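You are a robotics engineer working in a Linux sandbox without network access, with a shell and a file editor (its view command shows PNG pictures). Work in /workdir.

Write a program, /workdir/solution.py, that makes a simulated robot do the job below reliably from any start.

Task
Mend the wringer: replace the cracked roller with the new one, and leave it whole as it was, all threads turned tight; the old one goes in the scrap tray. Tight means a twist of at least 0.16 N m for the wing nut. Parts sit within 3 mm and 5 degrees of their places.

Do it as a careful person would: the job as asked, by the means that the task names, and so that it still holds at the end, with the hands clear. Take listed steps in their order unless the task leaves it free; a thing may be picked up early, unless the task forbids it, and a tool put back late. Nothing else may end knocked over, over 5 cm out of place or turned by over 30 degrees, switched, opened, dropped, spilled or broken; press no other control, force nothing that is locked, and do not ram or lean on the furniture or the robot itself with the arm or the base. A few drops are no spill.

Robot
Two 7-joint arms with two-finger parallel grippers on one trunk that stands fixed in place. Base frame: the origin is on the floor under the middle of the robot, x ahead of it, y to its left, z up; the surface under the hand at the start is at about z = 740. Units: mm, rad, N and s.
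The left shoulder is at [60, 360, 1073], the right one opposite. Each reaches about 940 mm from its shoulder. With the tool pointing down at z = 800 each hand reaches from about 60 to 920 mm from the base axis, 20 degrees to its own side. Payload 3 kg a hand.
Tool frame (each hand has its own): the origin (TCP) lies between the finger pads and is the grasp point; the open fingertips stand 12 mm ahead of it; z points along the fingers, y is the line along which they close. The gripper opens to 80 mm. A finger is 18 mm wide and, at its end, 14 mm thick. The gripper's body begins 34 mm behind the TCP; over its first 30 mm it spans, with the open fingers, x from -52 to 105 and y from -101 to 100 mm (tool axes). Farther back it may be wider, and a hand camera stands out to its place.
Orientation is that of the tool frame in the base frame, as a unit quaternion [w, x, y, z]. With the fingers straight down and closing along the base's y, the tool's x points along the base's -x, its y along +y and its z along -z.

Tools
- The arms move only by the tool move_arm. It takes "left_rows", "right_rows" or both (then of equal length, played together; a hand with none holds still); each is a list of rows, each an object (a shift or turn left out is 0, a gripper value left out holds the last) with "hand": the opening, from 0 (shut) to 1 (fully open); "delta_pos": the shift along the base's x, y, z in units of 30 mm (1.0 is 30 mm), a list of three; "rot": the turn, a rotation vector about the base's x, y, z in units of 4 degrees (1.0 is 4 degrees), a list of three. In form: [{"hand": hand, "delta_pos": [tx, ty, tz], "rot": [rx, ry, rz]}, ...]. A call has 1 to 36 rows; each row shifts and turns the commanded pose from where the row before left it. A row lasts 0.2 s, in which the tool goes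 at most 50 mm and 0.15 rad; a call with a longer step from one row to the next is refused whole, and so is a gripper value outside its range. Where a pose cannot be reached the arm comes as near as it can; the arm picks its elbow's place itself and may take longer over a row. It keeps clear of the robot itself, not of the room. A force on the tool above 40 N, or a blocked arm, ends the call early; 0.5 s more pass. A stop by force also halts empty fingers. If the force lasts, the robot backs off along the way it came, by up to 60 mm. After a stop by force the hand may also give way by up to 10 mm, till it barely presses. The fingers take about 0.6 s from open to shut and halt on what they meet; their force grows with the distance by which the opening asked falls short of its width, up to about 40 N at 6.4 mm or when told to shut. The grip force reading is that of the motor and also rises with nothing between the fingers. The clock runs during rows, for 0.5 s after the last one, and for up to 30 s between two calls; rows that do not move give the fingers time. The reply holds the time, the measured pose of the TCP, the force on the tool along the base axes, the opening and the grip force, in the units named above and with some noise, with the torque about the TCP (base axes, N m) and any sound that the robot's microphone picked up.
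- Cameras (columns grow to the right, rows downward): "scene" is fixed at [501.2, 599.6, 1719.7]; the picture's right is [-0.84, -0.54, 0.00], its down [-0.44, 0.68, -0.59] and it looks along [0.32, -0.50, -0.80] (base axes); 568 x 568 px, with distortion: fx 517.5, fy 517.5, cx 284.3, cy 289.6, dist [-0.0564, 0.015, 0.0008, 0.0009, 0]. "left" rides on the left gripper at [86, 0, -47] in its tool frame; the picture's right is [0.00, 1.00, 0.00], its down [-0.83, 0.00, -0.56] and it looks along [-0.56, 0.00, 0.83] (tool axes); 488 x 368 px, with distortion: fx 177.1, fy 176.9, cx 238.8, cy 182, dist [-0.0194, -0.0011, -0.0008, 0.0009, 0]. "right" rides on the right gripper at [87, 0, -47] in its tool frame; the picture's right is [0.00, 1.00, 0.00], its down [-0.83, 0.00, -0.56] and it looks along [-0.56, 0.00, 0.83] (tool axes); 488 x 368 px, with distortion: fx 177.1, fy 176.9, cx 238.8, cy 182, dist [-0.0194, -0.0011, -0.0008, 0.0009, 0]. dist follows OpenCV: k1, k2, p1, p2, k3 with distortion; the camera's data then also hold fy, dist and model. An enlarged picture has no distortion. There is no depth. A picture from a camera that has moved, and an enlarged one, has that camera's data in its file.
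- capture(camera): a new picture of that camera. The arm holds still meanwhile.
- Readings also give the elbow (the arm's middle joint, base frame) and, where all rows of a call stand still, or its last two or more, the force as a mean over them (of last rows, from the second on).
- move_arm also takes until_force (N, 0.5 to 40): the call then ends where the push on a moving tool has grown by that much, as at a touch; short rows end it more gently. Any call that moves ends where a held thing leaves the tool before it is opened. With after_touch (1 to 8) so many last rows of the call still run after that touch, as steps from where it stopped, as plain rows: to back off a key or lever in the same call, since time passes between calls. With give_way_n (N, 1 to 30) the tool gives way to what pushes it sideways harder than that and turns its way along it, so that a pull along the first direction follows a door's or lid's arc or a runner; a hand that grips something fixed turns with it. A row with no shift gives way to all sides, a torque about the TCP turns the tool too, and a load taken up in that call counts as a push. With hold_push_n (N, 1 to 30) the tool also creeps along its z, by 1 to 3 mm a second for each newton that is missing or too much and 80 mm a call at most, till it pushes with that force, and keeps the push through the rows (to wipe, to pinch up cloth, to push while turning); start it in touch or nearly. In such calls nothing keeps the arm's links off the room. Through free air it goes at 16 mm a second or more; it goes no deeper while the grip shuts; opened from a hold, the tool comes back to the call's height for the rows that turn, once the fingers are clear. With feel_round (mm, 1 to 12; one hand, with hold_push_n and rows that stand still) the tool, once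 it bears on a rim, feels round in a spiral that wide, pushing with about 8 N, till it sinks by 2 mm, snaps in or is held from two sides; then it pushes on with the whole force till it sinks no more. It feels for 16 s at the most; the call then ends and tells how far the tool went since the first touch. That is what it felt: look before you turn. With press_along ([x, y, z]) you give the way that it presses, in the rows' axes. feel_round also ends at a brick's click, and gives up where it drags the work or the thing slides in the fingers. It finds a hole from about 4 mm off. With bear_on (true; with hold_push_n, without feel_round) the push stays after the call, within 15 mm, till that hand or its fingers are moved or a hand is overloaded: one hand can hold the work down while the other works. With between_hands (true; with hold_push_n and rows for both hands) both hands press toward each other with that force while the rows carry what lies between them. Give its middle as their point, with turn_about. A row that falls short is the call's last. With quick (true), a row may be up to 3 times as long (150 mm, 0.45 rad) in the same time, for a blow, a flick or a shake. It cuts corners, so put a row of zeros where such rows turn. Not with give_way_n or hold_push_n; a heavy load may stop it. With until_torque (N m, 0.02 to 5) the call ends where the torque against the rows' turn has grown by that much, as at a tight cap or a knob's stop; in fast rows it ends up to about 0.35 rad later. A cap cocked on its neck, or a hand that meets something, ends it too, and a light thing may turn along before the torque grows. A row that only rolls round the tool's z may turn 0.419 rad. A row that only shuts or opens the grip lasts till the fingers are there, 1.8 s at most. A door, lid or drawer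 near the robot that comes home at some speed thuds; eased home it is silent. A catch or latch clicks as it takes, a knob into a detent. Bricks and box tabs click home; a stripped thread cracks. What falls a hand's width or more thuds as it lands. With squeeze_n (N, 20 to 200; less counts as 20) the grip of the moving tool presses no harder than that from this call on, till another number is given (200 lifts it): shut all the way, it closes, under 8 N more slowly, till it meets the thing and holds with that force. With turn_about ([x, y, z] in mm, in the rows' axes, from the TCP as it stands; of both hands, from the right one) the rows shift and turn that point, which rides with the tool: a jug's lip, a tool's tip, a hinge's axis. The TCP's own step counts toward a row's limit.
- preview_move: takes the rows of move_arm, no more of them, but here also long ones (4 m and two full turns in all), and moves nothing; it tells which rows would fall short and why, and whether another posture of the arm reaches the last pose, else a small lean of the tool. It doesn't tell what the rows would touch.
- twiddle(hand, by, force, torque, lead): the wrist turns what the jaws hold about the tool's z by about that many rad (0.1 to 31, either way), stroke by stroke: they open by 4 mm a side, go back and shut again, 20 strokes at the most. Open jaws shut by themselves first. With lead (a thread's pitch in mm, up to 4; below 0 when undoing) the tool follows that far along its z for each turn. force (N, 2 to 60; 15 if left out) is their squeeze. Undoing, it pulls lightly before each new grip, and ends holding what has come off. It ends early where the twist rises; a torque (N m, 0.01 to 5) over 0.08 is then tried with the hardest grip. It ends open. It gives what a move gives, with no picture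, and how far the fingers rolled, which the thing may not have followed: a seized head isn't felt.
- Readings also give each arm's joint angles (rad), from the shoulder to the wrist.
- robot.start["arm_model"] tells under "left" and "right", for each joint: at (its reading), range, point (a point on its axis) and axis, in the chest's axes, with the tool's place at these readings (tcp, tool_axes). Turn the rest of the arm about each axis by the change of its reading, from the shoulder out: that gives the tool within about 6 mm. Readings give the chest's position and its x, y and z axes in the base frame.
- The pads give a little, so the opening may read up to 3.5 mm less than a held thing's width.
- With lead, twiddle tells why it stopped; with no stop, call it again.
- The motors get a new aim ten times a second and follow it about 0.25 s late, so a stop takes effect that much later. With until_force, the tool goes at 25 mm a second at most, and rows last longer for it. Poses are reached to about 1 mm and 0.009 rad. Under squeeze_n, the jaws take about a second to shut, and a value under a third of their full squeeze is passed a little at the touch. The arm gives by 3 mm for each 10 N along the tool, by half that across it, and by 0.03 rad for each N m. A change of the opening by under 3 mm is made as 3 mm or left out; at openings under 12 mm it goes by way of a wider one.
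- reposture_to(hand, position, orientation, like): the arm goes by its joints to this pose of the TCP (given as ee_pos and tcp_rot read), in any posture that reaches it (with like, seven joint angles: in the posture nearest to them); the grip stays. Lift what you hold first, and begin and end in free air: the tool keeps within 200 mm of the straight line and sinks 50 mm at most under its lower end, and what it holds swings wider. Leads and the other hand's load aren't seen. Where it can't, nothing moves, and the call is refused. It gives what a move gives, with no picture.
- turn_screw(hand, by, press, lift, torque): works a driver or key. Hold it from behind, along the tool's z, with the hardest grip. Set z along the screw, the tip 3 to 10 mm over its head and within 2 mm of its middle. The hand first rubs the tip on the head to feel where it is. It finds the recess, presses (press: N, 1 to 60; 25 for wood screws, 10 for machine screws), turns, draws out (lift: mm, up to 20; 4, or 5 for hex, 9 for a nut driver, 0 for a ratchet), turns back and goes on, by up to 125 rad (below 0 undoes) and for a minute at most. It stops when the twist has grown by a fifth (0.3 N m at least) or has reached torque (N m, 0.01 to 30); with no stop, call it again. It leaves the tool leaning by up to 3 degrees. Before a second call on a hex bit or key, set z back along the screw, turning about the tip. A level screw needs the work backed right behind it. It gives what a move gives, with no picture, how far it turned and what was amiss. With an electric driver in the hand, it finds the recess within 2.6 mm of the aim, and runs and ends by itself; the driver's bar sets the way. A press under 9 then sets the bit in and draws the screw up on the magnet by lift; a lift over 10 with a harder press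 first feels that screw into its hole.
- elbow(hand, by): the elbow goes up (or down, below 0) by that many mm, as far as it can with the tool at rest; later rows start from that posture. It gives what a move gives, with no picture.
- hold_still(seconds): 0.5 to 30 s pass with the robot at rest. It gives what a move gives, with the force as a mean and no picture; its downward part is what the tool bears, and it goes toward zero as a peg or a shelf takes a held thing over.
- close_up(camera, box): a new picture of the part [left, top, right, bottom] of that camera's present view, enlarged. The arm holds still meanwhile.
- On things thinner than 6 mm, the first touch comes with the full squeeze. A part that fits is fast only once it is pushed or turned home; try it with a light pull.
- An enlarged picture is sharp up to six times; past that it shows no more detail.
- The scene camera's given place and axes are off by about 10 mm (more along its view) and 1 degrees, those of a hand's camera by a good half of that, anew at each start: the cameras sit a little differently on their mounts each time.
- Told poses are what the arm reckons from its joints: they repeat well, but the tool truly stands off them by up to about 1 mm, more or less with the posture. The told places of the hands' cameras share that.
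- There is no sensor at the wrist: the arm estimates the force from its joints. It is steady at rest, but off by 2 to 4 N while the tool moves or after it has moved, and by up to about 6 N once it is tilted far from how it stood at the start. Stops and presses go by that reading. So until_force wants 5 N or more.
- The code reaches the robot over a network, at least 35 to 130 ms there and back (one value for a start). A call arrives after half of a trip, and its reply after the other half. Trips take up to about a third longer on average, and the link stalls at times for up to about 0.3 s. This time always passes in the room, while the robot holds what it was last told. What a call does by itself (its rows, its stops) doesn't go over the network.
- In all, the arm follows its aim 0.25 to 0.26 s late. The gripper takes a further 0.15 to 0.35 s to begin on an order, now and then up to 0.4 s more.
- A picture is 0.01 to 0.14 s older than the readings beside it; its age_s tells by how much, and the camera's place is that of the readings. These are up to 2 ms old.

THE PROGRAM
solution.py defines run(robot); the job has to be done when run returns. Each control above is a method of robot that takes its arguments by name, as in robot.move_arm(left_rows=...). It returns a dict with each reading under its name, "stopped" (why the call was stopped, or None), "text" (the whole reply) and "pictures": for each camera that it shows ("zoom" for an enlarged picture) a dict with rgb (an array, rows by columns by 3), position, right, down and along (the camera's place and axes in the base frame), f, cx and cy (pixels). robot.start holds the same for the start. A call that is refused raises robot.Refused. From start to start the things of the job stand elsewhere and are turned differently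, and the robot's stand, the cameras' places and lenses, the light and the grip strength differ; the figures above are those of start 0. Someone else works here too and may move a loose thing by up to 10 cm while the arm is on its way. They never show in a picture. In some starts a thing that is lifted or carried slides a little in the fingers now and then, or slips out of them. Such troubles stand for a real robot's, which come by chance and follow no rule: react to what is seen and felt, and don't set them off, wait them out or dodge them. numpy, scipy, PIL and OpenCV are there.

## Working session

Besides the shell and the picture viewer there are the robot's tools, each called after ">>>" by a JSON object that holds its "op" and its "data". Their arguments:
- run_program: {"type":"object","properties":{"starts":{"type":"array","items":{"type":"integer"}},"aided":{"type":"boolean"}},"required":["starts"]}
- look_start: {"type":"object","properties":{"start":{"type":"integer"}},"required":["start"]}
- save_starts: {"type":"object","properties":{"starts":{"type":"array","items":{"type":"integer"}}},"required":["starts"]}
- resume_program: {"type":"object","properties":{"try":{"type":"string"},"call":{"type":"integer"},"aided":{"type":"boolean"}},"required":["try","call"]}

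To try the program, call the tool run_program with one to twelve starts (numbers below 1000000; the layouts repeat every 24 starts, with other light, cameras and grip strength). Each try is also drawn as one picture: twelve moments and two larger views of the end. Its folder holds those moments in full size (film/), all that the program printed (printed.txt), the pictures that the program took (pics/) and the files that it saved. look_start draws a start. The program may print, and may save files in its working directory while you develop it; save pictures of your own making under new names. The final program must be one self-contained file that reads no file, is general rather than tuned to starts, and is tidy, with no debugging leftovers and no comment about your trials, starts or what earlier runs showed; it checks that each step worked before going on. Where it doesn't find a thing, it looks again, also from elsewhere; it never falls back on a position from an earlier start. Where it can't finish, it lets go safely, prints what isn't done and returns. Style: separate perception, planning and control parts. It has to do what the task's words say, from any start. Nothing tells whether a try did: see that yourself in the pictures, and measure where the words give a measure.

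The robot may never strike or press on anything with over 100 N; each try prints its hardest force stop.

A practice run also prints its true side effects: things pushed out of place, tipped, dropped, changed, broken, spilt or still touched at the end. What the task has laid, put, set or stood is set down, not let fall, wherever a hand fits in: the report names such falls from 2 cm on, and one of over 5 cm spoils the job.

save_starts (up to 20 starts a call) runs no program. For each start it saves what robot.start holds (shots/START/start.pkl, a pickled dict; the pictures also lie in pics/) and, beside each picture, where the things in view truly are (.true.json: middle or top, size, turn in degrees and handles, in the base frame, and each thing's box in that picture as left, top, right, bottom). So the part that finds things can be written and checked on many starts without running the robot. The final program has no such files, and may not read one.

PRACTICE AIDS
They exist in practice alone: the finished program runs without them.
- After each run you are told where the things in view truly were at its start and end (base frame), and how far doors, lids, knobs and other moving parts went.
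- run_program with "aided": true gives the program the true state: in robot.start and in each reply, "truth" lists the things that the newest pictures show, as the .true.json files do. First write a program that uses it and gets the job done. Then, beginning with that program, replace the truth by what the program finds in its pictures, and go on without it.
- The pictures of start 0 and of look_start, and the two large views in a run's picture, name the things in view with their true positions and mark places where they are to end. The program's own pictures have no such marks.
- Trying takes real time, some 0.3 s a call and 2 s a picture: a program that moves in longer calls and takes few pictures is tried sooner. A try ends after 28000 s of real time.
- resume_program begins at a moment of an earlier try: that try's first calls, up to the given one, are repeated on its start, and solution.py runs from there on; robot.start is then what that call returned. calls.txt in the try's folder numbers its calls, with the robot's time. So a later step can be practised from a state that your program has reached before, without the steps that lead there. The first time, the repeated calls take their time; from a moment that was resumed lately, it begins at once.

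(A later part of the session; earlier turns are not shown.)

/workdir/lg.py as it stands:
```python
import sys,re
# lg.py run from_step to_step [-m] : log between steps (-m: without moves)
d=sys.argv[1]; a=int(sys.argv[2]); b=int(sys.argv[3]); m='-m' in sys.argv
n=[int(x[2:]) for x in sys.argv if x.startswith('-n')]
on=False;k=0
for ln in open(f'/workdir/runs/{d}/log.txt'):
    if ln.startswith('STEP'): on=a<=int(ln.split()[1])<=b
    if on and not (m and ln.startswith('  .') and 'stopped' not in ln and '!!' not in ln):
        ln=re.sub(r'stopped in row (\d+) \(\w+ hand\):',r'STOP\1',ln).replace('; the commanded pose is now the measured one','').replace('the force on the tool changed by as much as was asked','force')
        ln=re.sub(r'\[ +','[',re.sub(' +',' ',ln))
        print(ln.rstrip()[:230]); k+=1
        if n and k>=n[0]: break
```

```bash
cd /workdir; cat lg2.py | head -20; grep -B9 -A6 "passed its limit" runs/034_start30/log.txt | head -24 | cut -c1-190
```

```text
import sys,re,subprocess
# compact: hides weak sightings
out=subprocess.run(['python3','lg.py',*sys.argv[1:]],capture_output=True,text=True).stdout
for ln in out.split('\n'):
    m=re.search(r'(sightings|fit_spotted) \w+ q=(\d\.\d+)',ln)
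    if m and float(m.group(2))<0.52: continue
    ln=re.sub(r' j7=\S+','',ln); ln=re.sub(r' Tz\S+','',ln); ln=re.sub(r' n\d+ \d+\.\ds$','',ln); ln=re.sub(r'; the commanded.*?(!!|$)',r' \1',ln)
    print(ln[:170])
  .110 t179 l n1 [769.5 183.6 931.7] y-148.8 F[-0.2 -0.9  2.1] Tz0.07 g54.3 j7=-2.12 
  .111 t181 l n1 [769.4 183.9 931.5] y-148.8 F[-1.1 -0.1  1.7] Tz0.09 g16.1 j7=-2.12 
  .112 t183 l n8 [770.8 184.3 932.4] y31.6 F[4.2 1.9 0.5] Tz0.00 g16.1 j7=0.82 
  .113 t184 l n2 [769.1 183.3 935.8] y31.1 F[ 0.1 -1.9  1.2] Tz0.08 g16.1 j7=0.81 
  .114 t185 l n3 [768.9 183.4 961.3] y31.0 F[ 0.4 -1.1 -0.2] Tz0.08 g16.1 j7=0.81 
  fit28 inspect_grip nut q=0.92 [769.0 183.5 960.0|8.9 p0.3 r1.0] from [767.9 182.7 960.8|32.9 p-0.2 r0.0] n3 0.4s
  .116 t193 l n22 [651.7 167.  782.9] y-7.9 F[ 0.8 -0.3  2.6] Tz0.11 g16.1 j7=0.32 
  fit29 inspect_grip nut q=0.95 [652.0 167.1 781.8|-29.8 p-0.9 r0.4] from [652.1 167.1 781.7|-30.0 p-0.9 r0.6] n3 0.5s
  .118 t194 l n2 [652.4 167.9 782.9] y-7.9 F[-1.4 -1.7  1.7] Tz0.06 g16.1 j7=0.32 
  .119 t197 l n11 [652.2 167.  752.7] y-7.9 F[-0.3 -1.1  1.9] Tz0.17 g16.1 j7=0.33 stopped in row 10 (left hand): the force on the tool passed its limit at 40 N (the readings are from after 
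Setback (take off the left wing nut): stopped in row 10 (left hand): the force on the tool passed its limit at 40 N (the readings are from after the stop); the commanded pose is now the meas
  .120 t198 l n4 [652.2 167.2 782.2] y-7.9 F[-1.  -1.1 -0.3] Tz0.07 g16.1 j7=0.32 
  .121 t201 l n4 [652.1 167.1 782. ] y-7.8 F[-0.9  0.9  0.4] Tz0.04 g16.1 j7=0.33 
  fit30 inspect_grip nut q=0.95 [652.2 167.1 781.1|-29.8 p0.2 r0.9] from [652.2 167.1 781.1|-29.7 p0.2 r0.9] n3 0.5s
  .123 t202 l n2 [652.1 167.2 781.9] y-7.8 F[-0.9  0.8  0.5] Tz0.03 g16.1 j7=0.33 
  .124 t205 l n11 [652.  168.  752.4] y-7.8 F[-2.4 -2.5  1.6] Tz0.12 g16.1 j7=0.33 stopped in row 10 (left hand): the force on the tool changed by as much as was asked; the commanded pose no
  .125 t206 l n1 [652.  167.9 752.5] y-7.8 F[-2.2 -2.3  0.6] Tz0.14 g28.1 j7=0.33 
```

```bash
cd /workdir; awk '/^STEP 3/,/^STEP 6/' runs/034_start83/log.txt | grep -v "sightings" | cut -c1-140 | head -90
```

```text
STEP 3 take off the pressure bar call 204 t=336.7
  .205 t339 r n1 [ 615.1 -212.2  822.2] y22.5 F[ 0.9 -1.2 -0.4] Tz-0.03 g56.0 j7=-0.06 
  .206 t343 r n14 [719.1  -1.3 980.6] y89.7 F[-0.6 -0.9 -0.9] Tz-0.03 g56.0 j7=-0.95 
  fit35 confirm bar q=0.85 [720.3 0.3 906.5|89.9 p-0.1 r0.0] from [719.9 -0.2 906.1|89.9 p-0.1 r0.1] n1 0.1s
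  .208 t344 r n4 [719.6  -0.1 943.4] y90.2 F[-0.5  0.6 -1. ] Tz-0.06 g56.0 j7=-0.95 
  .209 t346 r n8 [719.5  -0.1 911.5] y90.2 F[ 0.4 -1.6 -0.4] Tz-0.01 g56.0 j7=-0.95 
  .210 t348 r n1 [719.5  -0.1 911.4] y89.7 F[ 0.5 -2.   0.1] Tz0.02 g33.6 j7=-0.94 
  .211 t351 r n11 [719.8  -0.6 952.9] y89.7 F[ 0.2  0.  -3.6] Tz-0.26 g33.6 j7=-0.95 
  fit36 inspect_grip bar q=1.00 [719.8 0.8 949.1|89.9 p-0.2 r0.1] from [719.6 0.5 948.2|90.0 p-0.1 r0.1] n5 0.4s
  .213 t354 r n5 [652.4   0.1 930. ] y89.6 F[ 0.5 -0.3 -1.1] Tz0.07 g33.6 j7=-0.88 
DRILL drop pressure bar [652.4 0.5 925.1|89.9 p-0.1 r0.0]
  .214 t356 r n6 [641.6   0.3 923.8] y89.6 F[ 2.1 -0.2 -0.3] Tz0.00 g49.7 j7=-0.87  !!heard: thud
  .215 t358 r n1 [641.7   0.3 923.3] y89.6 F[1.4 0.6 0.3] Tz0.04 g0.0 j7=-0.87 
Setback (take off the pressure bar): the pressure bar slipped out of the fingers.
  .216 t359 l n1 [ 559.2  400.  1089.8] y0.5 F[0.3 0.3 0.6] Tz0.06 g54.2 j7=-0.07 
  .217 t360 r n1 [641.7   0.3 923.3] y89.6 F[1.4 0.6 0.3] Tz0.05 g53.9 j7=-0.87 
  .218 t362 r n5 [641.3  -0.4 968.2] y89.6 F[ 0.8 -1.2 -0.3] Tz-0.08 g53.9 j7=-0.88 
  .219 t366 r n16 [ 559.4 -400.9 1089.4] y0.3 F[1.3 0.8 0.2] Tz-0.06 g53.9 j7=-0.08 
  .221 t369 l n13 [578.7  -2.  969.3] y0.4 F[0.4 0.2 0.2] Tz0.07 g54.2 j7=0.68 
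  .229 t374 l n13 [615.4  89.6 988.9] y-69.6 F[ 0.6 -0.9  0.2] Tz-0.07 g54.2 j7=-0.59 
  fit45 <genexpr> bar q=0.95 [651.7 -0.4 747.5|89.7 p-0.2 r-0.4] from [651.8 -0.4 747.3|89.7 p-0.2 r-0.4] n1 0.2s
   done [651.7 -0.4 748.8|89.7 p-0.2 r-0.4] truth [([652.0, 0.0, 748.0], -90.0, 0)]
STEP 4 take off the bearing yoke call 230 t=373.8
  .231 t380 l n13 [ 560.1  400.2 1089.6] y-0.1 F[ 0.4 -0.5  0.5] Tz0.09 g54.2 j7=-0.09 
  .232 t381 r n1 [ 559.1 -400.  1089.2] y0.3 F[ 1.  -0.1 -1.8] Tz0.02 g43.8 j7=-0.08 
  .233 t385 r n16 [718.9  -0.2 958.7] y90.2 F[ 0.6 -1.3 -0.4] Tz-0.04 g43.8 j7=-0.95 
  fit46 confirm yoke q=0.95 [719.9 -0.4 875.0|90.0 p-0.1 r0.1] from [719.9 -0.3 875.1|89.9 p-0.1 r0.1] n1 0.1s
  .235 t386 r n4 [719.2  -0.6 921.3] y90.2 F[-0.9 -1.8  0.1] Tz0.04 g43.8 j7=-0.94 
  .236 t389 r n9 [719.4  -0.4 888.7] y90.1 F[-0.7 -0.4  0.5] Tz0.06 g43.8 j7=-0.94 
  .237 t391 r n1 [719.3  -0.4 888.5] y90.1 F[-0.3 -0.5  0.5] Tz0.00 g22.0 j7=-0.94 
  .238 t394 r n12 [719.6  -0.6 934. ] y90.1 F[ 0.5 -2.  -2.2] Tz-0.12 g22.0 j7=-0.95 
  fit47 inspect_grip yoke q=0.99 [719.9 -1.6 920.1|90.1 p-0.6 r0.3] from [719.5 -0.1 920.1|90.1 p-0.1 r0.2] n5 0.3s
  .240 t397 r n8 [637.3  -0.2 900.7] y90.1 F[ 1.  -0.6  1.1] Tz0.05 g22.0 j7=-0.86 
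DRILL drop bearing yoke [637.2 -0.2 887.2|90.0 p-0.1 r0.1]
  .241 t399 r n6 [629.7  -0.1 885.4] y90.1 F[ 0.8 -0.8 -0.1] Tz0.15 g38.1 j7=-0.85  !!heard: thud
  .242 t400 r n1 [629.8  -0.1 885.4] y90.1 F[ 1.3 -0.9 -0.1] Tz0.12 g0.0 j7=-0.85 
Setback (take off the bearing yoke): the bearing yoke slipped out of the fingers.
  .243 t402 r n1 [629.8  -0.1 885.4] y90.1 F[ 1.2 -1.  -0.1] Tz0.14 g53.9 j7=-0.85 
  .244 t403 r n5 [630.1  -0.3 930. ] y90.1 F[-1.1 -1.6 -0.5] Tz-0.08 g53.9 j7=-0.87 
  .246 t407 r n16 [571.4  -1.6 970.6] y-0.1 F[ 0.1 -0.9  0.6] Tz-0.15 g53.9 j7=0.59 
  .254 t414 r n13 [538.9 -49.  949.2] y69.6 F[ 1.  -0.6 -1.2] Tz-0.03 g53.9 j7=-0.55 
  fit64 <genexpr> yoke q=0.96 [558.4 7.8 764.0|106.0 p0.0 r0.9] from [558.3 8.0 764.1|105.9 p-0.4 r0.7] n1 0.2s
   done [558.4 7.8 763.4|106.0 p0.0 r0.9] truth [([559.0, 8.0, 763.0], -74.0, 180)]
STEP 5 put the cracked roller in the scrap tray call 255 t=414.1
  .257 t418 r n13 [ 672.5 -371.8  907.1] y-0.2 F[ 1.3 -0.5  1. ] Tz-0.07 g53.9 j7=-0.02 
  fit65 revisit tray q=0.98 [705.0 -367.8 738.7|-2.0 p0.7 r-0.1] from [701.1 -370.7 739.9|-2.6 p0.4 r0.0] n1 0.1s
  .259 t425 r n1 [ 672.5 -371.6  907.1] y-0.1 F[ 1.3 -0.4  0.9] Tz-0.06 g66.1 j7=-0.02 
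  .260 t429 r n18 [719.3  12.2 915.5] y89.9 F[ 0.7  0.4 -1.2] Tz0.00 g66.1 j7=-0.94 
  fit66 confirm roller q=0.84 [719.2 -0.5 844.5|90.0 p-0.0 r-0.0] from [719.8 -0.3 844.1|89.9 p-0.1 r0.0] n1 0.1s
  .262 t431 r n4 [718.7  11.7 877.7] y89.9 F[ 1.  -0.3 -0.5] Tz0.15 g66.1 j7=-0.93 
  .263 t433 r n9 [719.1  11.4 845.2] y89.9 F[1.2 0.2 1.3] Tz0.21 g66.1 j7=-0.93 
  .264 t435 r n1 [719.3  11.5 845.3] y89.9 F[4.2 0.7 1.4] Tz0.22 g43.4 j7=-0.93 
  .265 t439 r n20 [719.1  11.5 920.9] y89.9 F[-0.6 -3.1 -3.7] Tz-0.15 g43.4 j7=-0.94 
  fit67 inspect_grip roller q=1.00 [719.1 -0.1 919.4|90.2 p2.6 r0.1] from [719.1 -0.1 919.9|90.0 p0.1 r0.1] n5 0.3s
  .267 t443 r n8 [628.7  11.  909.9] y89.9 F[-0.1 -1.8 -4. ] Tz-0.01 g43.4 j7=-0.85 
DRILL drop cracked roller [628.7 -1.0 908.7|90.2 p2.5 r-0.0]
  .268 t445 r n6 [621.1  10.6 894.5] y89.9 F[ 0.6 -1.4 -1. ] Tz0.03 g59.1 j7=-0.84  !!heard: thud, thud, thud, thud
  .269 t446 r n1 [621.4  11.2 895.1] y89.9 F[ 0.8 -0.8 -0.9] Tz0.01 g0.0 j7=-0.84 
Setback (put the cracked roller in the scrap tray): the cracked roller slipped out of the fingers.
  .270 t448 r n1 [621.4  11.2 895.1] y89.9 F[ 0.7 -0.8 -0.8] Tz0.01 g53.5 j7=-0.84 
  .271 t449 r n5 [620.9  11.3 940. ] y89.9 F[ 1.5 -1.2 -0.5] Tz-0.13 g53.5 j7=-0.85 
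  .273 t453 r n16 [562.9  -1.9 970.3] y-0.1 F[ 0.  -0.4  0. ] Tz-0.07 g53.5 j7=0.60 
  .281 t458 r n13 [510.9 -36.7 945.5] y69.8 F[ 0.4  0.2 -1.7] Tz0.03 g53.5 j7=-0.52 
  fit76 <genexpr> roller q=0.93 [530.0 17.3 762.5|86.3 p0.1 r-6.7] from [529.9 17.6 762.9|86.3 p-0.4 r0.1] n1 0.2s
  .284 t461 r n13 [ 676.7 -369.2  904.6] y0.2 F[ 2.3  0.1 -1.4] Tz0.09 g53.5 j7=-0.04 
  fit77 revisit tray q=0.96 [704.8 -367.7 738.4|-2.0 p0.9 r-0.1] from [705.0 -367.8 738.7|-2.0 p0.7 r-0.1] n1 0.1s
  .286 t466 r n1 [ 676.6 -368.9  904.7] y0.2 F[ 2.3  0.  -1.4] Tz0.09 g65.5 j7=-0.04 
  .287 t469 r n16 [515.9  18.6 830.4] y86.4 F[-0.3 -1.7  0.7] Tz-0.07 g65.5 j7=-0.34 
  fit78 confirm roller q=0.96 [530.1 17.3 763.3|86.2 p-0.4 r-11.9] from [530.0 17.3 762.2|86.3 p0.1 r-12.0] n2 0.2s
  .289 t471 r n4 [523.   18.5 795. ] y86.3 F[0.9 1.2 0.1] Tz-0.05 g65.5 j7=-0.31 
  .290 t473 r n8 [529.5  17.8 764.1] y86.3 F[-0.2 -0.7 -0.2] Tz0.00 g65.5 j7=-0.29 
  .291 t475 r n1 [530.   17.4 764. ] y86.5 F[ 1.  -0.2 -0.4] Tz-0.15 g43.4 j7=-0.29 
  .292 t477 r n7 [529.6  17.6 788.8] y86.5 F[-0.1  0.1 -5.3] Tz-0.10 g43.4 j7=-0.32 
  fit79 inspect_grip roller q=0.94 [529.7 17.9 789.6|86.4 p0.5 r-11.7] from [529.9 17.7 788.2|86.2 p-0.5 r-11.8] n5 0.4s
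  .294 t485 r n27 [ 704.4 -366.7  805.1] y-1.7 F[ 0.9 -0.5 -5. ] Tz0.09 g43.4 j7=0.01 
  fit80 inspect_grip roller q=0.98 [704.3 -366.5 804.1|-1.8 p1.3 r-0.1] from [704.3 -366.4 804.3|-1.9 p0.9 r-0.2] n5 0.5s
  .296 t486 r n2 [ 704.3 -366.7  805.3] y-1.7 F[ 1.  -0.4 -5. ] Tz0.09 g43.4 j7=0.01 
  fit81 confirm tray q=0.94 [706.1 -369.5 738.8|-2.3 p0.2 r-0.1] from [704.8 -367.7 738.4|-2.0 p0.9 r-0.1] n1 0.1s
  .298 t487 r n2 [ 705.7 -369.   799.2] y-2.3 F[ 0.5  0.3 -3.5] Tz0.12 g43.4 j7=0.02 
  .299 t490 r n11 [ 706.1 -369.1  769.4] y-2.2 F[ 1.8  0.  -3. ] Tz0.11 g43.4 j7=0.02 stopped in row 10 (right hand): the force on the tool 
  .300 t491 r n1 [ 706.3 -369.1  769.6] y-2.2 F[2.  0.1 0.1] Tz0.08 g55.3 j7=0.02 
  .301 t492 r n6 [ 705.8 -368.8  839.6] y-2.2 F[ 0.1 -1.  -1. ] Tz0.06 g55.3 j7=0.02 
  fit82 confirm roller q=0.98 [705.6 -370.1 767.5|-2.3 p-0.4 r-0.2] from [706.0 -369.1 768.7|-2.4 p0.2 r-0.2] n2 0.2s
  fit83 confirm tray q=1.00 [706.3 -368.2 739.0|-1.9 p0.3 r-0.1] from [706.1 -369.5 738.8|-2.3 p0.2 r-0.1] n1 0.1s
   done [705.6 -370.1 767.5|-2.3 p-0.4 r-0.2] truth [([706.0, -370.0, 766.0], 178.0, 40)]
STEP 6 fit the new roller call 303 t=492.4
```

```bash
cd /workdir; awk '/^STEP 6/,0' runs/034_start83/log.txt | grep -v "sightings" | grep -v "^  \.[0-9]* t[0-9]* [lr] n[0-9]* .*j7=[-0-9.]* $" | cut -c1-150 | head -16; echo ...; awk '/^STEP 6/,0' runs/034_start83/log.txt | grep -v sightings | tail -32 | cut -c1-150; grep "done" runs/034_start83/log.txt | head -2
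```

```text
STEP 6 fit the new roller call 303 t=492.4
  fit84 confirm roller q=0.95 [627.6 330.2 762.3|106.9 p0.5 r0.1] from [625.9 330.1 762.2|107.0 p-0.2 r0.0] n2 0.2s
  fit85 inspect_grip roller q=0.98 [627.7 331.9 787.6|107.1 p-0.1 r0.0] from [627.4 331.7 787.9|107.0 p0.5 r0.1] n5 0.3s
DRILL drop new roller [630.6 -0.1 906.9|89.8 p-0.1 r-0.0]
  .314 t518 l n6 [652.1 -13.  916.4] y-90.2 F[-0.4 -0.3  0.3] Tz0.02 g59.5 j7=-0.81  !!heard: thud, thud
Setback (fit the new roller): the new roller slipped out of the fingers.
  fit118 <genexpr> roller q=0.98 [706.3 -369.4 764.8|-2.4 p0.4 r-2.3] from [709.0 -368.3 762.9|-1.1 p-2.2 r0.3] n1 0.1s
TRACE make_room ['new roller']
Setback (fit the new roller): no hand can take the new roller as it lies.
  fit123 <genexpr> roller q=0.70 [725.6 -388.4 756.6|177.4 p-1.3 r-0.2] from [728.1 -387.8 763.2|177.2 p0.1 r0.3] n1 0.1s
TRACE make_room ['new roller']
Setback (fit the new roller): no hand can take the new roller as it lies.
  fit128 <genexpr> roller q=0.66 [726.4 -388.4 756.4|177.7 p-0.7 r-0.4] from [727.9 -388.1 764.0|177.6 p-0.4 r0.3] n1 0.1s
TRACE make_room ['new roller']
Setback (fit the new roller): no hand can take the new roller as it lies.
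  fit133 <genexpr> roller q=0.67 [726.4 -388.6 756.7|177.6 p-1.0 r1.0] from [727.6 -388.3 763.7|177.5 p-0.8 r-0.0] n1 0.1s
...
TRACE make_room ['new roller']
Setback (fit the new roller): no hand can take the new roller as it lies.
  .434 t636 r n5 [ 708.2 -439.7  989.2] y70.3 F[ 2.2 -0.6  0.6] Tz0.11 g55.3 j7=-1.27 
  .436 t639 r n13 [ 665.4 -388.9  969.7] y0.0 F[-0.2 -0.8 -0.3] Tz-0.01 g55.3 j7=-0.03 
  .443 t643 r n13 [ 708.4 -442.6  945.7] y70.1 F[ 0.4 -0.7 -0.7] Tz0.10 g55.3 j7=-1.25 
  fit160 <genexpr> roller q=0.65 [726.4 -388.5 756.9|177.6 p-1.0 r0.1] from [727.5 -388.2 764.1|177.5 p-0.5 r0.2] n1 0.1s
TRACE make_room ['new roller']
Setback (fit the new roller): no hand can take the new roller as it lies.
  .445 t648 r n5 [ 709.4 -440.2  990.2] y70.1 F[ 0.4 -0.2 -0.8] Tz-0.12 g55.3 j7=-1.26 
  .447 t651 r n13 [ 667.8 -389.9  970.5] y0.0 F[-0.2 -1.5 -1.5] Tz-0.04 g55.3 j7=-0.02 
  .454 t655 r n13 [ 710.4 -447.5  945.3] y69.8 F[ 0.2 -0.8 -1.2] Tz0.01 g55.3 j7=-1.25 
  fit165 <genexpr> roller q=0.64 [726.8 -399.3 754.3|-1.9 p-0.1 r-0.3] from [728.8 -393.6 762.8|-2.0 p0.2 r0.0] n1 0.1s
TRACE make_room ['new roller']
Setback (fit the new roller): no hand can take the new roller as it lies.
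  .456 t659 r n5 [ 710.9 -445.9  990.5] y69.8 F[ 0.6 -0.9 -1.1] Tz0.00 g55.3 j7=-1.26 
  .458 t662 r n13 [ 667.9 -400.2  970.2] y-0.0 F[ 0.8 -1.2 -1.2] Tz-0.04 g55.3 j7=-0.04 
  .465 t667 r n14 [ 717.1 -457.1  970.4] y79.8 F[-0.4  0.2 -0.4] Tz0.02 g55.3 j7=-1.36 
  .471 t671 r n14 [ 559.7 -400.  1090.2] y0.0 F[ 2.4 -2.9 -0.7] Tz-0.13 g55.3 j7=-0.07 
  .473 t673 l n7 [618.5 327.1 970.1] y-0.0 F[0.3 0.  1.1] Tz-0.08 g54.6 j7=0.10 
  .479 t676 l n7 [ 559.9  399.9 1089.9] y-0.2 F[ 0.4 -0.6  0.2] Tz0.08 g54.6 j7=-0.08 
  .481 t680 r n14 [ 669.6 -387.7  969.7] y80.0 F[0.9 0.2 0.4] Tz-0.05 g55.3 j7=-1.26 
  .488 t684 r n13 [ 651.2 -379.3  946.6] y10.1 F[ 1.7 -1.7 -0.8] Tz-0.05 g55.3 j7=-0.19 
  fit182 <genexpr> roller q=0.95 [705.4 -369.9 767.4|-2.3 p-0.3 r-0.8] from [707.2 -368.5 764.4|-1.0 p-2.9 r0.1] n1 0.1s
  .490 t689 r n1 [ 651.2 -379.3  946.5] y10.1 F[ 1.7 -1.7 -0.7] Tz-0.05 g66.1 j7=-0.19 
  .491 t694 r n25 [ 675.2 -368.1  843.2] y177.6 F[ 0.1 -1.1 -0.5] Tz0.05 g66.1 j7=-2.77 
  fit183 confirm roller q=1.00 [705.8 -369.4 767.2|-2.3 p-0.1 r-0.0] from [705.4 -369.9 767.4|-2.3 p-0.3 r0.0] n2 0.1s
  .493 t696 r n4 [ 679.2 -367.7  805. ] y177.5 F[ 1.5 -0.6 -1.5] Tz-0.13 g66.1 j7=-2.74 
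  .494 t699 r n8 [ 681.7 -368.1  777.4] y177.5 F[-0.9 -0.1 -0.2] Tz0.02 g66.1 j7=-2.72 stopped in row 8 (right hand): the force on the tool changed by
Setback (fit the new roller): the fingers met something beside the new roller.
  .495 t700 r n5 [ 676.8 -367.4  822. ] y177.5 F[ 0.8 -1.7  0.2] Tz-0.11 g66.1 j7=-2.75 
  .496 t706 r n26 [ 559.8 -399.3 1089.3] y0.1 F[-0.4 -0.3 -0.6] Tz0.00 g66.1 j7=-0.09 
Stopped: could not fit the new roller. Not done: fit the new roller; fit the bearing yoke; fit the pressure bar.
   done [602.6 99.2 750.5|-14.8 p-0.3 r0.1] truth [([602.0, 99.0, 751.0], 165.0, 0), ([720.0, -134.0, 926.0], -90.0, 0)]
   done [615.4 -212.0 750.9|180.0 p-0.0 r-0.0] truth [([602.0, 99.0, 751.0], 165.0, 0), ([615.0, -212.0, 751.0], 0.0, 0)]
```

```bash
cd /workdir; awk '/^STEP 4/,0' runs/034_start24/log.txt | grep -v "sightings" | sed 's/ j7=[-0-9.]*//; s/ Tz[-0-9.]*//' | cut -c1-130 | awk '/TRACE slide/{n=14} /DRILL/{n=0} /Setback|DRILL|TRACE|fit|heard/||n>0{print; n--}' | head -70
```

```text
  fit62 confirm yoke q=0.87 [771.0 0.7 875.6|90.0 p0.0 r0.0] from [770.4 -0.5 875.8|90.0 p-0.0 r-0.1] n1 0.1s
  fit63 inspect_grip yoke q=0.94 [771.2 -1.3 922.0|89.8 p0.5 r0.0] from [771.1 0.2 921.0|90.0 p-0.0 r-0.0] n5 0.5s
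Setback (take off the bearing yoke): the bearing yoke slipped out of the fingers.
  fit80 <genexpr> yoke q=0.92 [666.9 10.1 753.5|88.8 p0.0 r89.0] from [666.9 10.3 753.5|88.7 p-0.3 r88.7] n1 0.1s
  fit81 revisit tray q=0.93 [835.3 -328.0 741.4|8.9 p-0.6 r-0.1] from [836.3 -328.5 740.8|9.2 p-0.8 r-0.0] n1 0.1s
  fit82 confirm roller q=0.99 [771.1 -0.5 845.4|89.9 p-0.1 r-12.0] from [770.5 -0.6 844.8|90.0 p-0.0 r-12.0] n1 0.1s
  fit83 inspect_grip roller q=1.00 [771.4 -0.7 920.9|90.2 p1.4 r-12.1] from [771.2 -0.7 921.1|89.9 p-0.1 r-12.1] n5 0.4s
DRILL drop cracked roller [666.2 0.1 876.8|90.0 p0.0 r-12.2]
  .305 t506 r n6 [658.4  11.9 861.5] y89.8 F[-1.4  0.9  0. ] g59.0  !!heard: thud, thud
Setback (put the cracked roller in the scrap tray): the cracked roller slipped out of the fingers.
  fit92 <genexpr> roller q=0.68 [762.4 -3.3 864.9|90.0 p-0.0 r-3.0] from [763.1 -1.9 864.2|81.3 p-6.9 r-1.3] n1 0.1s
  fit93 revisit tray q=0.94 [835.4 -327.4 741.7|9.3 p-0.7 r-0.1] from [835.3 -328.0 741.4|8.9 p-0.6 r-0.1] n1 0.1s
  fit94 confirm roller q=0.68 [759.6 -1.5 869.4|90.1 p0.2 r-6.0] from [762.4 -3.3 864.9|90.0 p-0.0 r-6.0] n2 0.2s
Setback (put the cracked roller in the scrap tray): the fingers missed the cracked roller.
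  fit103 <genexpr> roller q=0.61 [731.0 -9.1 766.6|91.4 p2.7 r-2.0] from [731.3 -8.8 765.8|91.1 p2.2 r0.3] n1 0.1s
  fit104 revisit tray q=0.94 [835.1 -327.5 741.8|9.2 p-0.7 r-0.1] from [835.4 -327.4 741.7|9.3 p-0.7 r-0.1] n1 0.1s
TRACE make_room ['cracked roller']
  fit105 confirm yoke q=0.36 [659.4 11.6 753.9|90.8 p0.3 r88.9] from [666.9 10.1 754.3|88.8 p0.0 r89.0] n1 0.1s
  fit122 <genexpr> yoke q=0.88 [700.9 13.3 754.0|90.5 p0.2 r87.6] from [701.2 13.7 753.7|90.2 p-0.3 r87.4] n1 0.2s
  fit123 confirm yoke q=0.81 [699.7 13.2 753.6|90.2 p0.1 r87.4] from [700.9 13.3 755.2|90.5 p0.2 r87.6] n1 0.1s
  fit124 inspect_grip yoke q=0.90 [703.1 13.7 798.4|90.9 p0.4 r88.2] from [699.8 13.7 799.1|90.2 p0.3 r87.4] n5 0.5s
  fit125 inspect_grip yoke q=0.86 [843.6 530.9 783.7|165.3 p0.3 r89.5] from [843.5 530.9 783.8|164.9 p0.1 r89.9] n5 0.5s
  fit135 <genexpr> yoke q=0.87 [844.2 528.6 754.1|164.0 p0.2 r85.6] from [843.9 527.6 754.2|164.2 p0.3 r89.7] n1 0.1s
TRACE make_room ['cracked roller']
  fit136 confirm nut q=0.95 [675.8 -213.4 751.2|180.0 p-0.1 r0.2] from [675.8 -213.3 751.0|179.9 p-0.1 r-0.1] n1 0.1s
  fit137 inspect_grip nut q=0.91 [676.6 -213.6 777.4|179.8 p-0.7 r0.3] from [676.1 -213.5 776.6|179.9 p-0.2 r0.2] n3 0.5s
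Setback (put the cracked roller in the scrap tray): the right wing nut slipped out of the fingers.
  fit138 revisit tray q=0.94 [835.3 -327.3 741.9|9.3 p-0.7 r0.0] from [835.1 -327.5 741.8|9.2 p-0.7 r-0.1] n1 0.1s
  fit151 <genexpr> nut q=0.94 [659.2 -422.0 752.8|-111.3 p0.2 r0.5] from [660.4 -421.8 750.8|-111.7 p0.3 r0.5] n1 0.2s
TRACE make_room ['cracked roller']
Setback (put the cracked roller in the scrap tray): no hand can take the cracked roller as it lies.
  fit160 <genexpr> roller q=0.47 [734.9 15.2 840.5|90.0 p-0.1 r-0.5] from [733.0 15.4 842.6|89.1 p-1.0 r-0.3] n1 0.1s
  fit169 <genexpr> roller q=0.72 [746.1 9.8 766.1|90.0 p-0.2 r0.4] from [746.3 9.7 763.3|89.9 p-1.2 r-0.1] n1 0.1s
  fit170 revisit tray q=0.96 [835.3 -327.4 741.9|9.2 p-0.7 r-0.0] from [835.3 -327.3 741.9|9.3 p-0.7 r0.0] n1 0.1s
TRACE make_room ['cracked roller']
Setback (put the cracked roller in the scrap tray): no hand can take the cracked roller as it lies.
  fit179 <genexpr> roller q=0.50 [737.5 -17.7 840.0|90.0 p0.2 r-1.4] from [737.1 -18.0 840.4|89.0 p-1.0 r-0.4] n1 0.1s
  fit188 <genexpr> roller q=0.95 [771.0 2.7 800.7|89.5 p-0.9 r6.0] from [766.7 6.7 836.6|89.7 p-1.0 r-0.7] n1 0.1s
  fit189 <genexpr> roller q=0.46 [854.0 -285.7 765.4|-169.7 p-1.4 r-1.3] from [856.7 -281.8 764.5|-162.7 p-4.3 r1.6] n1 0.1s
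  fit198 <genexpr> roller q=0.47 [745.0 -31.2 765.1|90.1 p1.0 r2.8] from [739.4 -30.1 765.9|90.3 p0.5 r0.0] n1 0.1s
  fit215 <genexpr> roller q=0.46 [804.1 -312.0 770.1|-170.8 p-0.1 r3.1] from [805.2 -316.7 766.7|-167.2 p-2.6 r0.4] n1 0.2s
  fit216 <genexpr> roller q=0.43 [736.7 20.0 845.1|89.8 p-0.2 r0.7] from [731.2 20.0 844.1|89.9 p-0.2 r-0.2] n1 0.1s
  fit225 <genexpr> roller q=0.93 [770.8 3.0 800.7|89.5 p-0.8 r1.6] from [766.4 6.5 836.2|89.7 p-1.2 r-0.4] n1 0.1s
  fit234 <genexpr> roller q=0.50 [737.2 -17.5 840.1|90.1 p0.2 r-0.2] from [737.6 -17.4 839.7|90.1 p0.3 r-0.3] n1 0.1s
  fit243 <genexpr> roller q=0.52 [745.6 -31.0 766.6|91.2 p2.4 r-1.8] from [747.4 -33.3 763.1|90.6 p0.0 r-0.4] n1 0.1s
  fit252 <genexpr> roller q=0.40 [757.9 -514.6 756.0|20.3 p5.8 r-0.5] from [756.8 -513.6 757.4|18.3 p3.5 r0.0] n1 0.1s
  fit260 <genexpr> roller q=0.98 [770.2 -2.2 802.6|90.1 p0.0 r3.0] from [763.2 -6.0 839.6|90.8 p3.9 r-0.3] n1 0.1s
Stopped: the cracked roller is nowhere in sight. Not done: put the cracked roller in the scrap tray; fit the new roller; fit the b
```

```bash
cd /workdir; ls; wc -l src/*; cat src/1_geometry.py src/2_parts.py
```

```text
build.py
cal1.pkl
dev.py
drops.py
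e_a.py
e_b.py
e_c.py
e_d.py
ed.py
exp1.py
harness.py
lg.py
lg2.py
lib0.py
mont.py
old
pics
runs
shots
solution.py
src
start0
t1.py
t2.py
t3.py
t4.py
t5.py
t6.py
t7.py
t7a.py
t8.py
tab.py
ut.py
v
  219 src/1_geometry.py
  164 src/2_parts.py
  329 src/3_perception.py
  515 src/4_planning.py
  161 src/5_control.py
  675 src/6_job.py
 2063 total
"""Mend a wringer: take it apart, swap the cracked roller for the new one, and build it up again.

Lengths are in mm and angles in degrees. A pose is a 4 x 4 matrix in the base frame. In a
part's own frame, x runs along the part and z points up.
"""
import functools
import itertools
from dataclasses import dataclass

import cv2
import numpy as np
from scipy.ndimage import binary_fill_holes, distance_transform_edt
from scipy.spatial.transform import Rotation


class Setback(Exception):
    """An attempt went wrong, and may be made again."""


class Failure(Exception):
    """The job cannot be finished."""


# ======================================================================================
# Geometry
# ======================================================================================

X, Y, Z = np.eye(3)
IDENTITY = np.eye(4)


def make_pose(position, rotation):
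    pose = IDENTITY.copy()
    pose[:3, :3], pose[:3, 3] = rotation, position
    return pose


def shift(x=0.0, y=0.0, z=0.0):
    return make_pose((x, y, z), np.eye(3))


def from_twist(twist):
    return make_pose(twist[:3], Rotation.from_rotvec(twist[3:], degrees=True).as_matrix())


def to_twist(pose):
    return np.r_[pose[:3, 3], Rotation.from_matrix(pose[:3, :3]).as_rotvec(degrees=True)]


def turn(axis, angle):
    return from_twist(np.r_[0, 0, 0, angle * axis])


def inverse(pose):
    return make_pose(-pose[:3, :3].T @ pose[:3, 3], pose[:3, :3].T)


def transform(pose, points):
    return np.asarray(points, float) @ pose[:3, :3].T + pose[:3, 3]


def place_of(pose):
    return pose[:3, 3].copy()


def blend(first, second, share):
    return first @ from_twist(share * to_twist(inverse(first) @ second))


def raised(pose, height):
    return shift(z=height) @ pose


def backed(tool, distance):
    return tool @ shift(z=-distance)


def heading(pose):
    """The direction of a pose's x axis, seen from above."""
    return np.degrees(np.arctan2(pose[1, 0], pose[0, 0]))


def angle_between(first, second):
    return np.degrees(np.arccos(np.clip(first @ second, -1, 1)))


def slant(pose):
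    return angle_between(pose[:3, 2], Z)


def separation(first, second):
    return np.linalg.norm(place_of(first) - place_of(second))


def wrap(angle, period=360.0):
    return (angle + period / 2) % period - period / 2


def unit(vectors):
    return vectors / np.maximum(np.linalg.norm(vectors, axis=-1, keepdims=True), 1e-9)


def prism(polygon, span, pose=IDENTITY):
    """The two rings of corners of a convex, counter-clockwise polygon drawn out along z."""
    return transform(pose, [np.c_[polygon, np.full(len(polygon), z)] for z in span])


def box(xs, ys, zs):
    (x0, x1), (y0, y1) = sorted(xs), sorted(ys)
    return prism([(x0, y0), (x1, y0), (x1, y1), (x0, y1)], zs)


def cylinder(radius, span, pose=IDENTITY):
    angles = np.linspace(0, 2 * np.pi, 32, endpoint=False)
    return prism(radius * np.c_[np.cos(angles), np.sin(angles)], span, pose)


def rounded_rectangle(length, width, radius):
    centres = np.array([(1, 1), (-1, 1), (-1, -1), (1, -1)]) * (length / 2 - radius, width / 2 - radius)
    angles = np.radians(90 * np.arange(4)[:, None] + np.linspace(0, 90, 5))
    return (centres[:, None] + radius * np.dstack([np.cos(angles), np.sin(angles)])).reshape(-1, 2)


class Shape:
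    """A union of prisms, kept as the planes of their faces and as their edges."""

    def __init__(self, prisms, grain=12):
        self.prisms = prisms
        normals, anchors, starts, ends, faces, self.first_faces = [], [], [], [], [], []
        for bottom, top in prisms:
            first, count = len(normals), len(bottom)
            this, after = np.arange(count), np.roll(np.arange(count), -1)
            up = unit(top[0] - bottom[0])
            self.first_faces.append(first)
            normals += [*unit(np.cross(bottom[after] - bottom, up)), -up, up]
            anchors += [*bottom, bottom[0], top[0]]
            starts += [*bottom, *top, *bottom[after]]
            ends += [*bottom[after], *top[after], *top[after]]
            faces += [*(first + np.c_[np.tile(this, 3), np.r_[np.repeat([count, count + 1], count), after]])]
        self.normals, self.starts, self.faces = np.array(normals), np.array(starts), np.array(faces)
        self.offsets = (self.normals * anchors).sum(1)
        self.spans = np.array(ends) - self.starts
        self.sharp = (self.normals[self.faces[:, 0]] * self.normals[self.faces[:, 1]]).sum(1) < 0.85
        self.skeleton = np.r_[self.starts[::2], self.edge_points(self.sharp, grain)[0]]
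        self.radius = np.linalg.norm(self.starts, axis=1).max()
        self.bounds = self.starts.min(0), self.starts.max(0)

    def bottom(self, pose):
        return transform(pose, self.starts)[:, 2].min()

    def resting(self, roll):
        """The pose in which the shape, rolled about its x axis, touches the plane z = 0."""
        return raised(turn(X, roll), -self.bottom(turn(X, roll)))

    def distances(self, points):
        """About how far each point lies outside each prism; negative inside."""
        return np.maximum.reduceat(points @ self.normals.T - self.offsets, self.first_faces, axis=-1)

    def clearance(self, points):
        """How far the nearest of some points lies outside the shape; too little if that is over 30."""
        outside = np.maximum.reduce([*(self.bounds[0] - points).T, *(points - self.bounds[1]).T])
        near = outside < 30
        if near.any():
            outside[near] = self.distances(points[near]).min(1)
        return outside.min()

    def edge_points(self, chosen, spacing):
        """Points along the chosen edges, each with the stretch of edge that it stands for."""
        starts, spans = self.starts[chosen], self.spans[chosen]
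        counts = np.ceil(np.linalg.norm(spans, axis=1) / spacing).astype(int)
        edge = np.repeat(np.arange(len(counts)), counts)
        index = np.arange(counts.sum()) - np.repeat(np.cumsum(counts) - counts, counts)
        steps = spans[edge] / counts[edge, None]
        return starts[edge] + steps * (index[:, None] + 0.5), steps

    def outline(self, eye, spacing):
        """Points on the silhouette and the creases that face an eye, but not on seams."""
        facing = (self.normals @ eye > self.offsets)[self.faces]
        points, steps = self.edge_points((facing[:, 0] != facing[:, 1]) | (self.sharp & facing[:, 0]), spacing)
        alone = (self.distances(points) < 0.2).sum(1) == 1
        return points[alone], steps[alone]

    def hides(self, eye, points):
        """Which points lie behind the shape, seen from an eye."""
        rate = ((points - eye) @ self.normals.T).astype(np.float32)
        rate[np.abs(rate) < 1e-6] = 1e-6
        crossing = (self.offsets - 0.15 - self.normals @ eye).astype(np.float32) / rate
        enter = np.maximum.reduceat(np.where(rate < 0, crossing, 0), self.first_faces, axis=1)
        leave = np.minimum.reduceat(np.where(rate > 0, crossing, 1), self.first_faces, axis=1)
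        return (enter < np.minimum(leave, 1)).any(1)


class Thing:
    """A shape and where it is."""

    def __init__(self, shape, pose):
        self.shape, self.pose = shape, pose

    def points(self):
        return transform(self.pose, self.shape.skeleton)

    def bottom(self):
        return self.shape.bottom(self.pose)

    def distance(self, points):
        return self.shape.distances(transform(inverse(self.pose), points)).min(-1)

    def hides(self, eye, points):
        to_local = inverse(self.pose)
        return self.shape.hides(transform(to_local, eye), transform(to_local, points))

    def gap_to(self, other):
        """About how much room there is between two things; exact only when it is small."""
        apart = separation(self.pose, other.pose) - self.shape.radius - other.shape.radius
        if apart > 30:
            return apart
        relative = inverse(self.pose) @ other.pose
        return min(self.shape.clearance(transform(relative, other.shape.skeleton)),
                   other.shape.clearance(transform(inverse(relative), self.shape.skeleton)))


# ======================================================================================
# The things of the job
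# ======================================================================================

TABLE_HEIGHT = 740.0
BOTH = (1, -1)
LYING = turn(Y, 90)
STUD_X, STUD_TOP, POST_TOP, ROLLER_SEAT = 134.0, 182.0, 140.0, 104.0
THREAD_PITCH = 1.25

FRAME = Shape(
    [box((-160, 160), (-45, 45), (0, 16)), cylinder(22, (-100, 100), shift(z=60) @ LYING)]
    + [solid for end in BOTH for solid in (
        box((end * 124, end * 144), (-28, 28), (16.3, POST_TOP)),
        box((end * 102, end * 124), (-28, 28), (16.3, 96)),
        cylinder(4, (POST_TOP, STUD_TOP - 0.7), shift(end * STUD_X)))]
    + [solid for end in BOTH for side in BOTH for solid in (
        box((end * 106, end * 124), (side * 15.5, side * 28), (96, POST_TOP)),
        box((end * 102, end * 106), (side * 9, side * 28), (96, POST_TOP)))])
CRANK = Shape([box((-175, -145), (-9, 9), (12, 68)), box((-240, -170), (-14, 14), (6, 38))])


@dataclass(frozen=True, eq=False)
class Kind:
    """What is known of a sort of part."""

    shape: Shape
    tint: tuple                 # weights of log red, green and blue by which it stands out from the table
    patch: tuple                # length, width and height of the area that shows this tint from above
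    rests: tuple = (0,)         # the rolls about its x axis at which it can lie on the table
    rights_at: float = 8.0      # the greatest roll from which it safely rocks back upright
    width: float = 0.0          # between the fingers
    grip_heights: tuple = ()    # of the grasp point above its origin, the best first
    grip_span: int = 0          # how far from its middle it can be gripped
    lift_span: int = 0          # how far from its middle it can be lifted
    entry: float = 0.0          # how far above its seat it is clear of the wringer
    round: bool = False
    rim: Shape = None           # what shows in pictures, if its shape does not


ROLLER_SHAPE = Shape([cylinder(22, (-100, 100), LYING), cylinder(8, (-122, 122), LYING)])
NEW_ROLLER, OLD_ROLLER = (
    Kind(ROLLER_SHAPE, tint, (200, 42, 22), width=44, grip_heights=(1, 4, 7), grip_span=84, lift_span=36,
         entry=58, round=True)
    for tint in ((0, 0.2, 0.8), (0, 1.5, -1)))
YOKE = Kind(
    Shape([box((-107, 107), (-11, 11), (7, 23))]
          + [box((end * 107, end * 123), (-13, 13), (-23, 23)) for end in BOTH]),
    (1.6, -0.9, -0.3), (246, 22, 35), rests=(0, 90, 180), rights_at=13, width=22, grip_heights=(14,),
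    grip_span=96, lift_span=96, entry=28)
BAR = Kind(
    Shape([box((-152, 152), (-17, 17), (-8, 8))]
          + [cylinder(5, (8.25, 8.26), shift(end * STUD_X)) for end in BOTH]),
    (1, 0.5, -0.6), (304, 34, 16), width=34, grip_heights=(5, 7.5), grip_span=132, lift_span=132, entry=24)
NUT = Kind(
    Shape([cylinder(9, (-11, 0)), cylinder(4.6, (0.25, 0.26))]
          + [prism([(7, -8.5), (18.2, -2.9), (21.2, 9.4), (13.2, 11.3), (7, -0.5)], (-2, 2),
                   turn(Z, angle) @ turn(X, 90)) for angle in (0, 180)]),
    (-1.2, 2.6, -1), (20, 14, 11), rests=(0, 90, 122), rights_at=38, width=18, grip_heights=(1.8, 3.2, 4.6), entry=7)
TRAY = Kind(
    Shape([box((-133, 133), (side * 47.5, side * 49.5), (0, 24)) for side in BOTH]
          + [box((end * 142.5, end * 144.5), (-38, 38), (0, 24)) for end in BOTH]),
    (-1, 0, 1), (286, 96, 18), rim=Shape([prism(rounded_rectangle(290, 100, 14), (23, 24))]))
RACK = Kind(Shape([box((-75, 75), (-72, 72), (0, 8))]), (1, 0.5, -0.6), (146, 146, 8))


class Part(Thing):
    """A loose thing. Its seat is its pose in the wringer's frame when that is whole."""

    def __init__(self, name, kind, seat=None):
        super().__init__(kind.shape, None)
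        self.name, self.kind, self.seat = name, kind, seat
        self.outline = kind.rim or kind.shape
        self.lost = False


class World:
    """Everything that has been found so far."""

    def __init__(self):
        self.frame, self.crank = Thing(FRAME, None), Thing(CRANK, None)
        self.nuts = [Part(f"{name} wing nut", NUT, shift(end * STUD_X, 0, 186))
                     for name, end in (("left", 1), ("right", -1))]
        self.bar = Part("pressure bar", BAR, shift(z=166))
        self.yoke = Part("bearing yoke", YOKE, shift(z=135))
        self.old_roller = Part("cracked roller", OLD_ROLLER, shift(z=ROLLER_SEAT))
        self.new_roller = Part("new roller", NEW_ROLLER, shift(z=ROLLER_SEAT))
        self.tray = Part("scrap tray", TRAY)
        self.rack = Part("rack", RACK)
        self.built_in = [*self.nuts, self.bar, self.yoke, self.old_roller]
        self.parts = [*self.built_in, self.new_roller]
        self.table = None
        self.kept_free = []

    @property
    def table_height(self):
        return TABLE_HEIGHT if self.frame.pose is None else self.frame.pose[2, 3]

    def things(self, *without):
        every = [self.frame, self.crank, *self.parts, self.tray, self.rack]
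        return [thing for thing in every if thing.pose is not None and thing not in without]

    def whole_wringer(self):
        """The shape of the wringer as it stands at first."""
        return Shape(FRAME.prisms + [transform(part.seat, solid)
                                     for part in self.built_in for solid in part.shape.prisms])

    def set_wringer(self, pose):
        self.frame.pose = self.crank.pose = pose
        for part in self.built_in:
            part.pose = self.seat_of(part)

    def seat_of(self, part):
        return self.frame.pose @ part.seat

    def floors(self, part):
        """The heights of the level faces that a part may have come to lie on."""
        over_bar = part.kind is NUT and self.is_seated(self.bar) and part.gap_to(self.bar) < 90
        return [self.table_height] + ([self.bar.pose[2, 3] + 8] if over_bar else [])

    def perches(self, part):
        """The poses of a part that has fallen onto its seat: in it, or caught on top by one end or both."""
        if part.kind is NUT:
            return [raised(pose, height) for pose in self.destinations(part) for height in (0, NUT.entry)]
        height = min(part.kind.entry, POST_TOP + 8 - ROLLER_SEAT)
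        return [raised(self.seat_of(part), share * height) @ turn(Y, end * np.degrees(height / 246))
                for share, end in ((0, 0), (0.5, 1), (0.5, -1), (1, 0))]

    def destinations(self, part):
        """The poses that will do for a part at the end, the best first."""
        if part is self.old_roller:
            return [self.tray.pose @ shift(x, 0, 26) for x in (0, 10, -10)]
        return [self.seat_of(part) @ turn(Z, angle) for angle in ((0, 60, 120) if part.kind is NUT else (0,))]

    def is_seated(self, part):
        if part.seat is None:
            return False
        error = inverse(self.seat_of(part)) @ part.pose
        askew = angle_between(np.abs(error[:3, 0]), X) > 2.5 or (slant(error) > 8 and not part.kind.round)
        return np.linalg.norm(place_of(error) * (0.5, 0.7, 1)) < 2.8 and not askew

    def can_rest(self, part, pose):
        """Whether a pose is over the table, and neither in it nor in the wringer."""
        sunk = max(self.table_height - part.shape.bottom(pose), -Thing(part.shape, pose).gap_to(self.frame))
        return sunk < 20 and self.frame.distance(place_of(pose)) > -2 and self.table.margin(place_of(pose)) > -80

    def on_stud(self, nut):
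        x, y, z = place_of(nut.pose) - place_of(self.seat_of(nut))
        return np.hypot(x, y) < 4 and -3 < z < NUT.entry + 3 and slant(nut.pose) < 10

    def is_aside(self, part):
        """Whether a part lies clear of the wringer and of the tray."""
        low = part.bottom() < self.table_height + 12
        return low and min(part.gap_to(self.frame), part.gap_to(self.tray)) > 2 and not self.in_tray(part)

    def neighbours(self, part):
        """The parts that lie on the table close to one, the nearest first."""
        loose = [other for other in self.parts if other is not part and self.is_aside(other)]
        return sorted((other for other in loose if other.distance(part.points()).min() < 100), key=part.gap_to)

    def in_tray(self, part):
        return bool((np.abs(transform(inverse(self.tray.pose), part.points())) < (146, 51, 54)).all())
```

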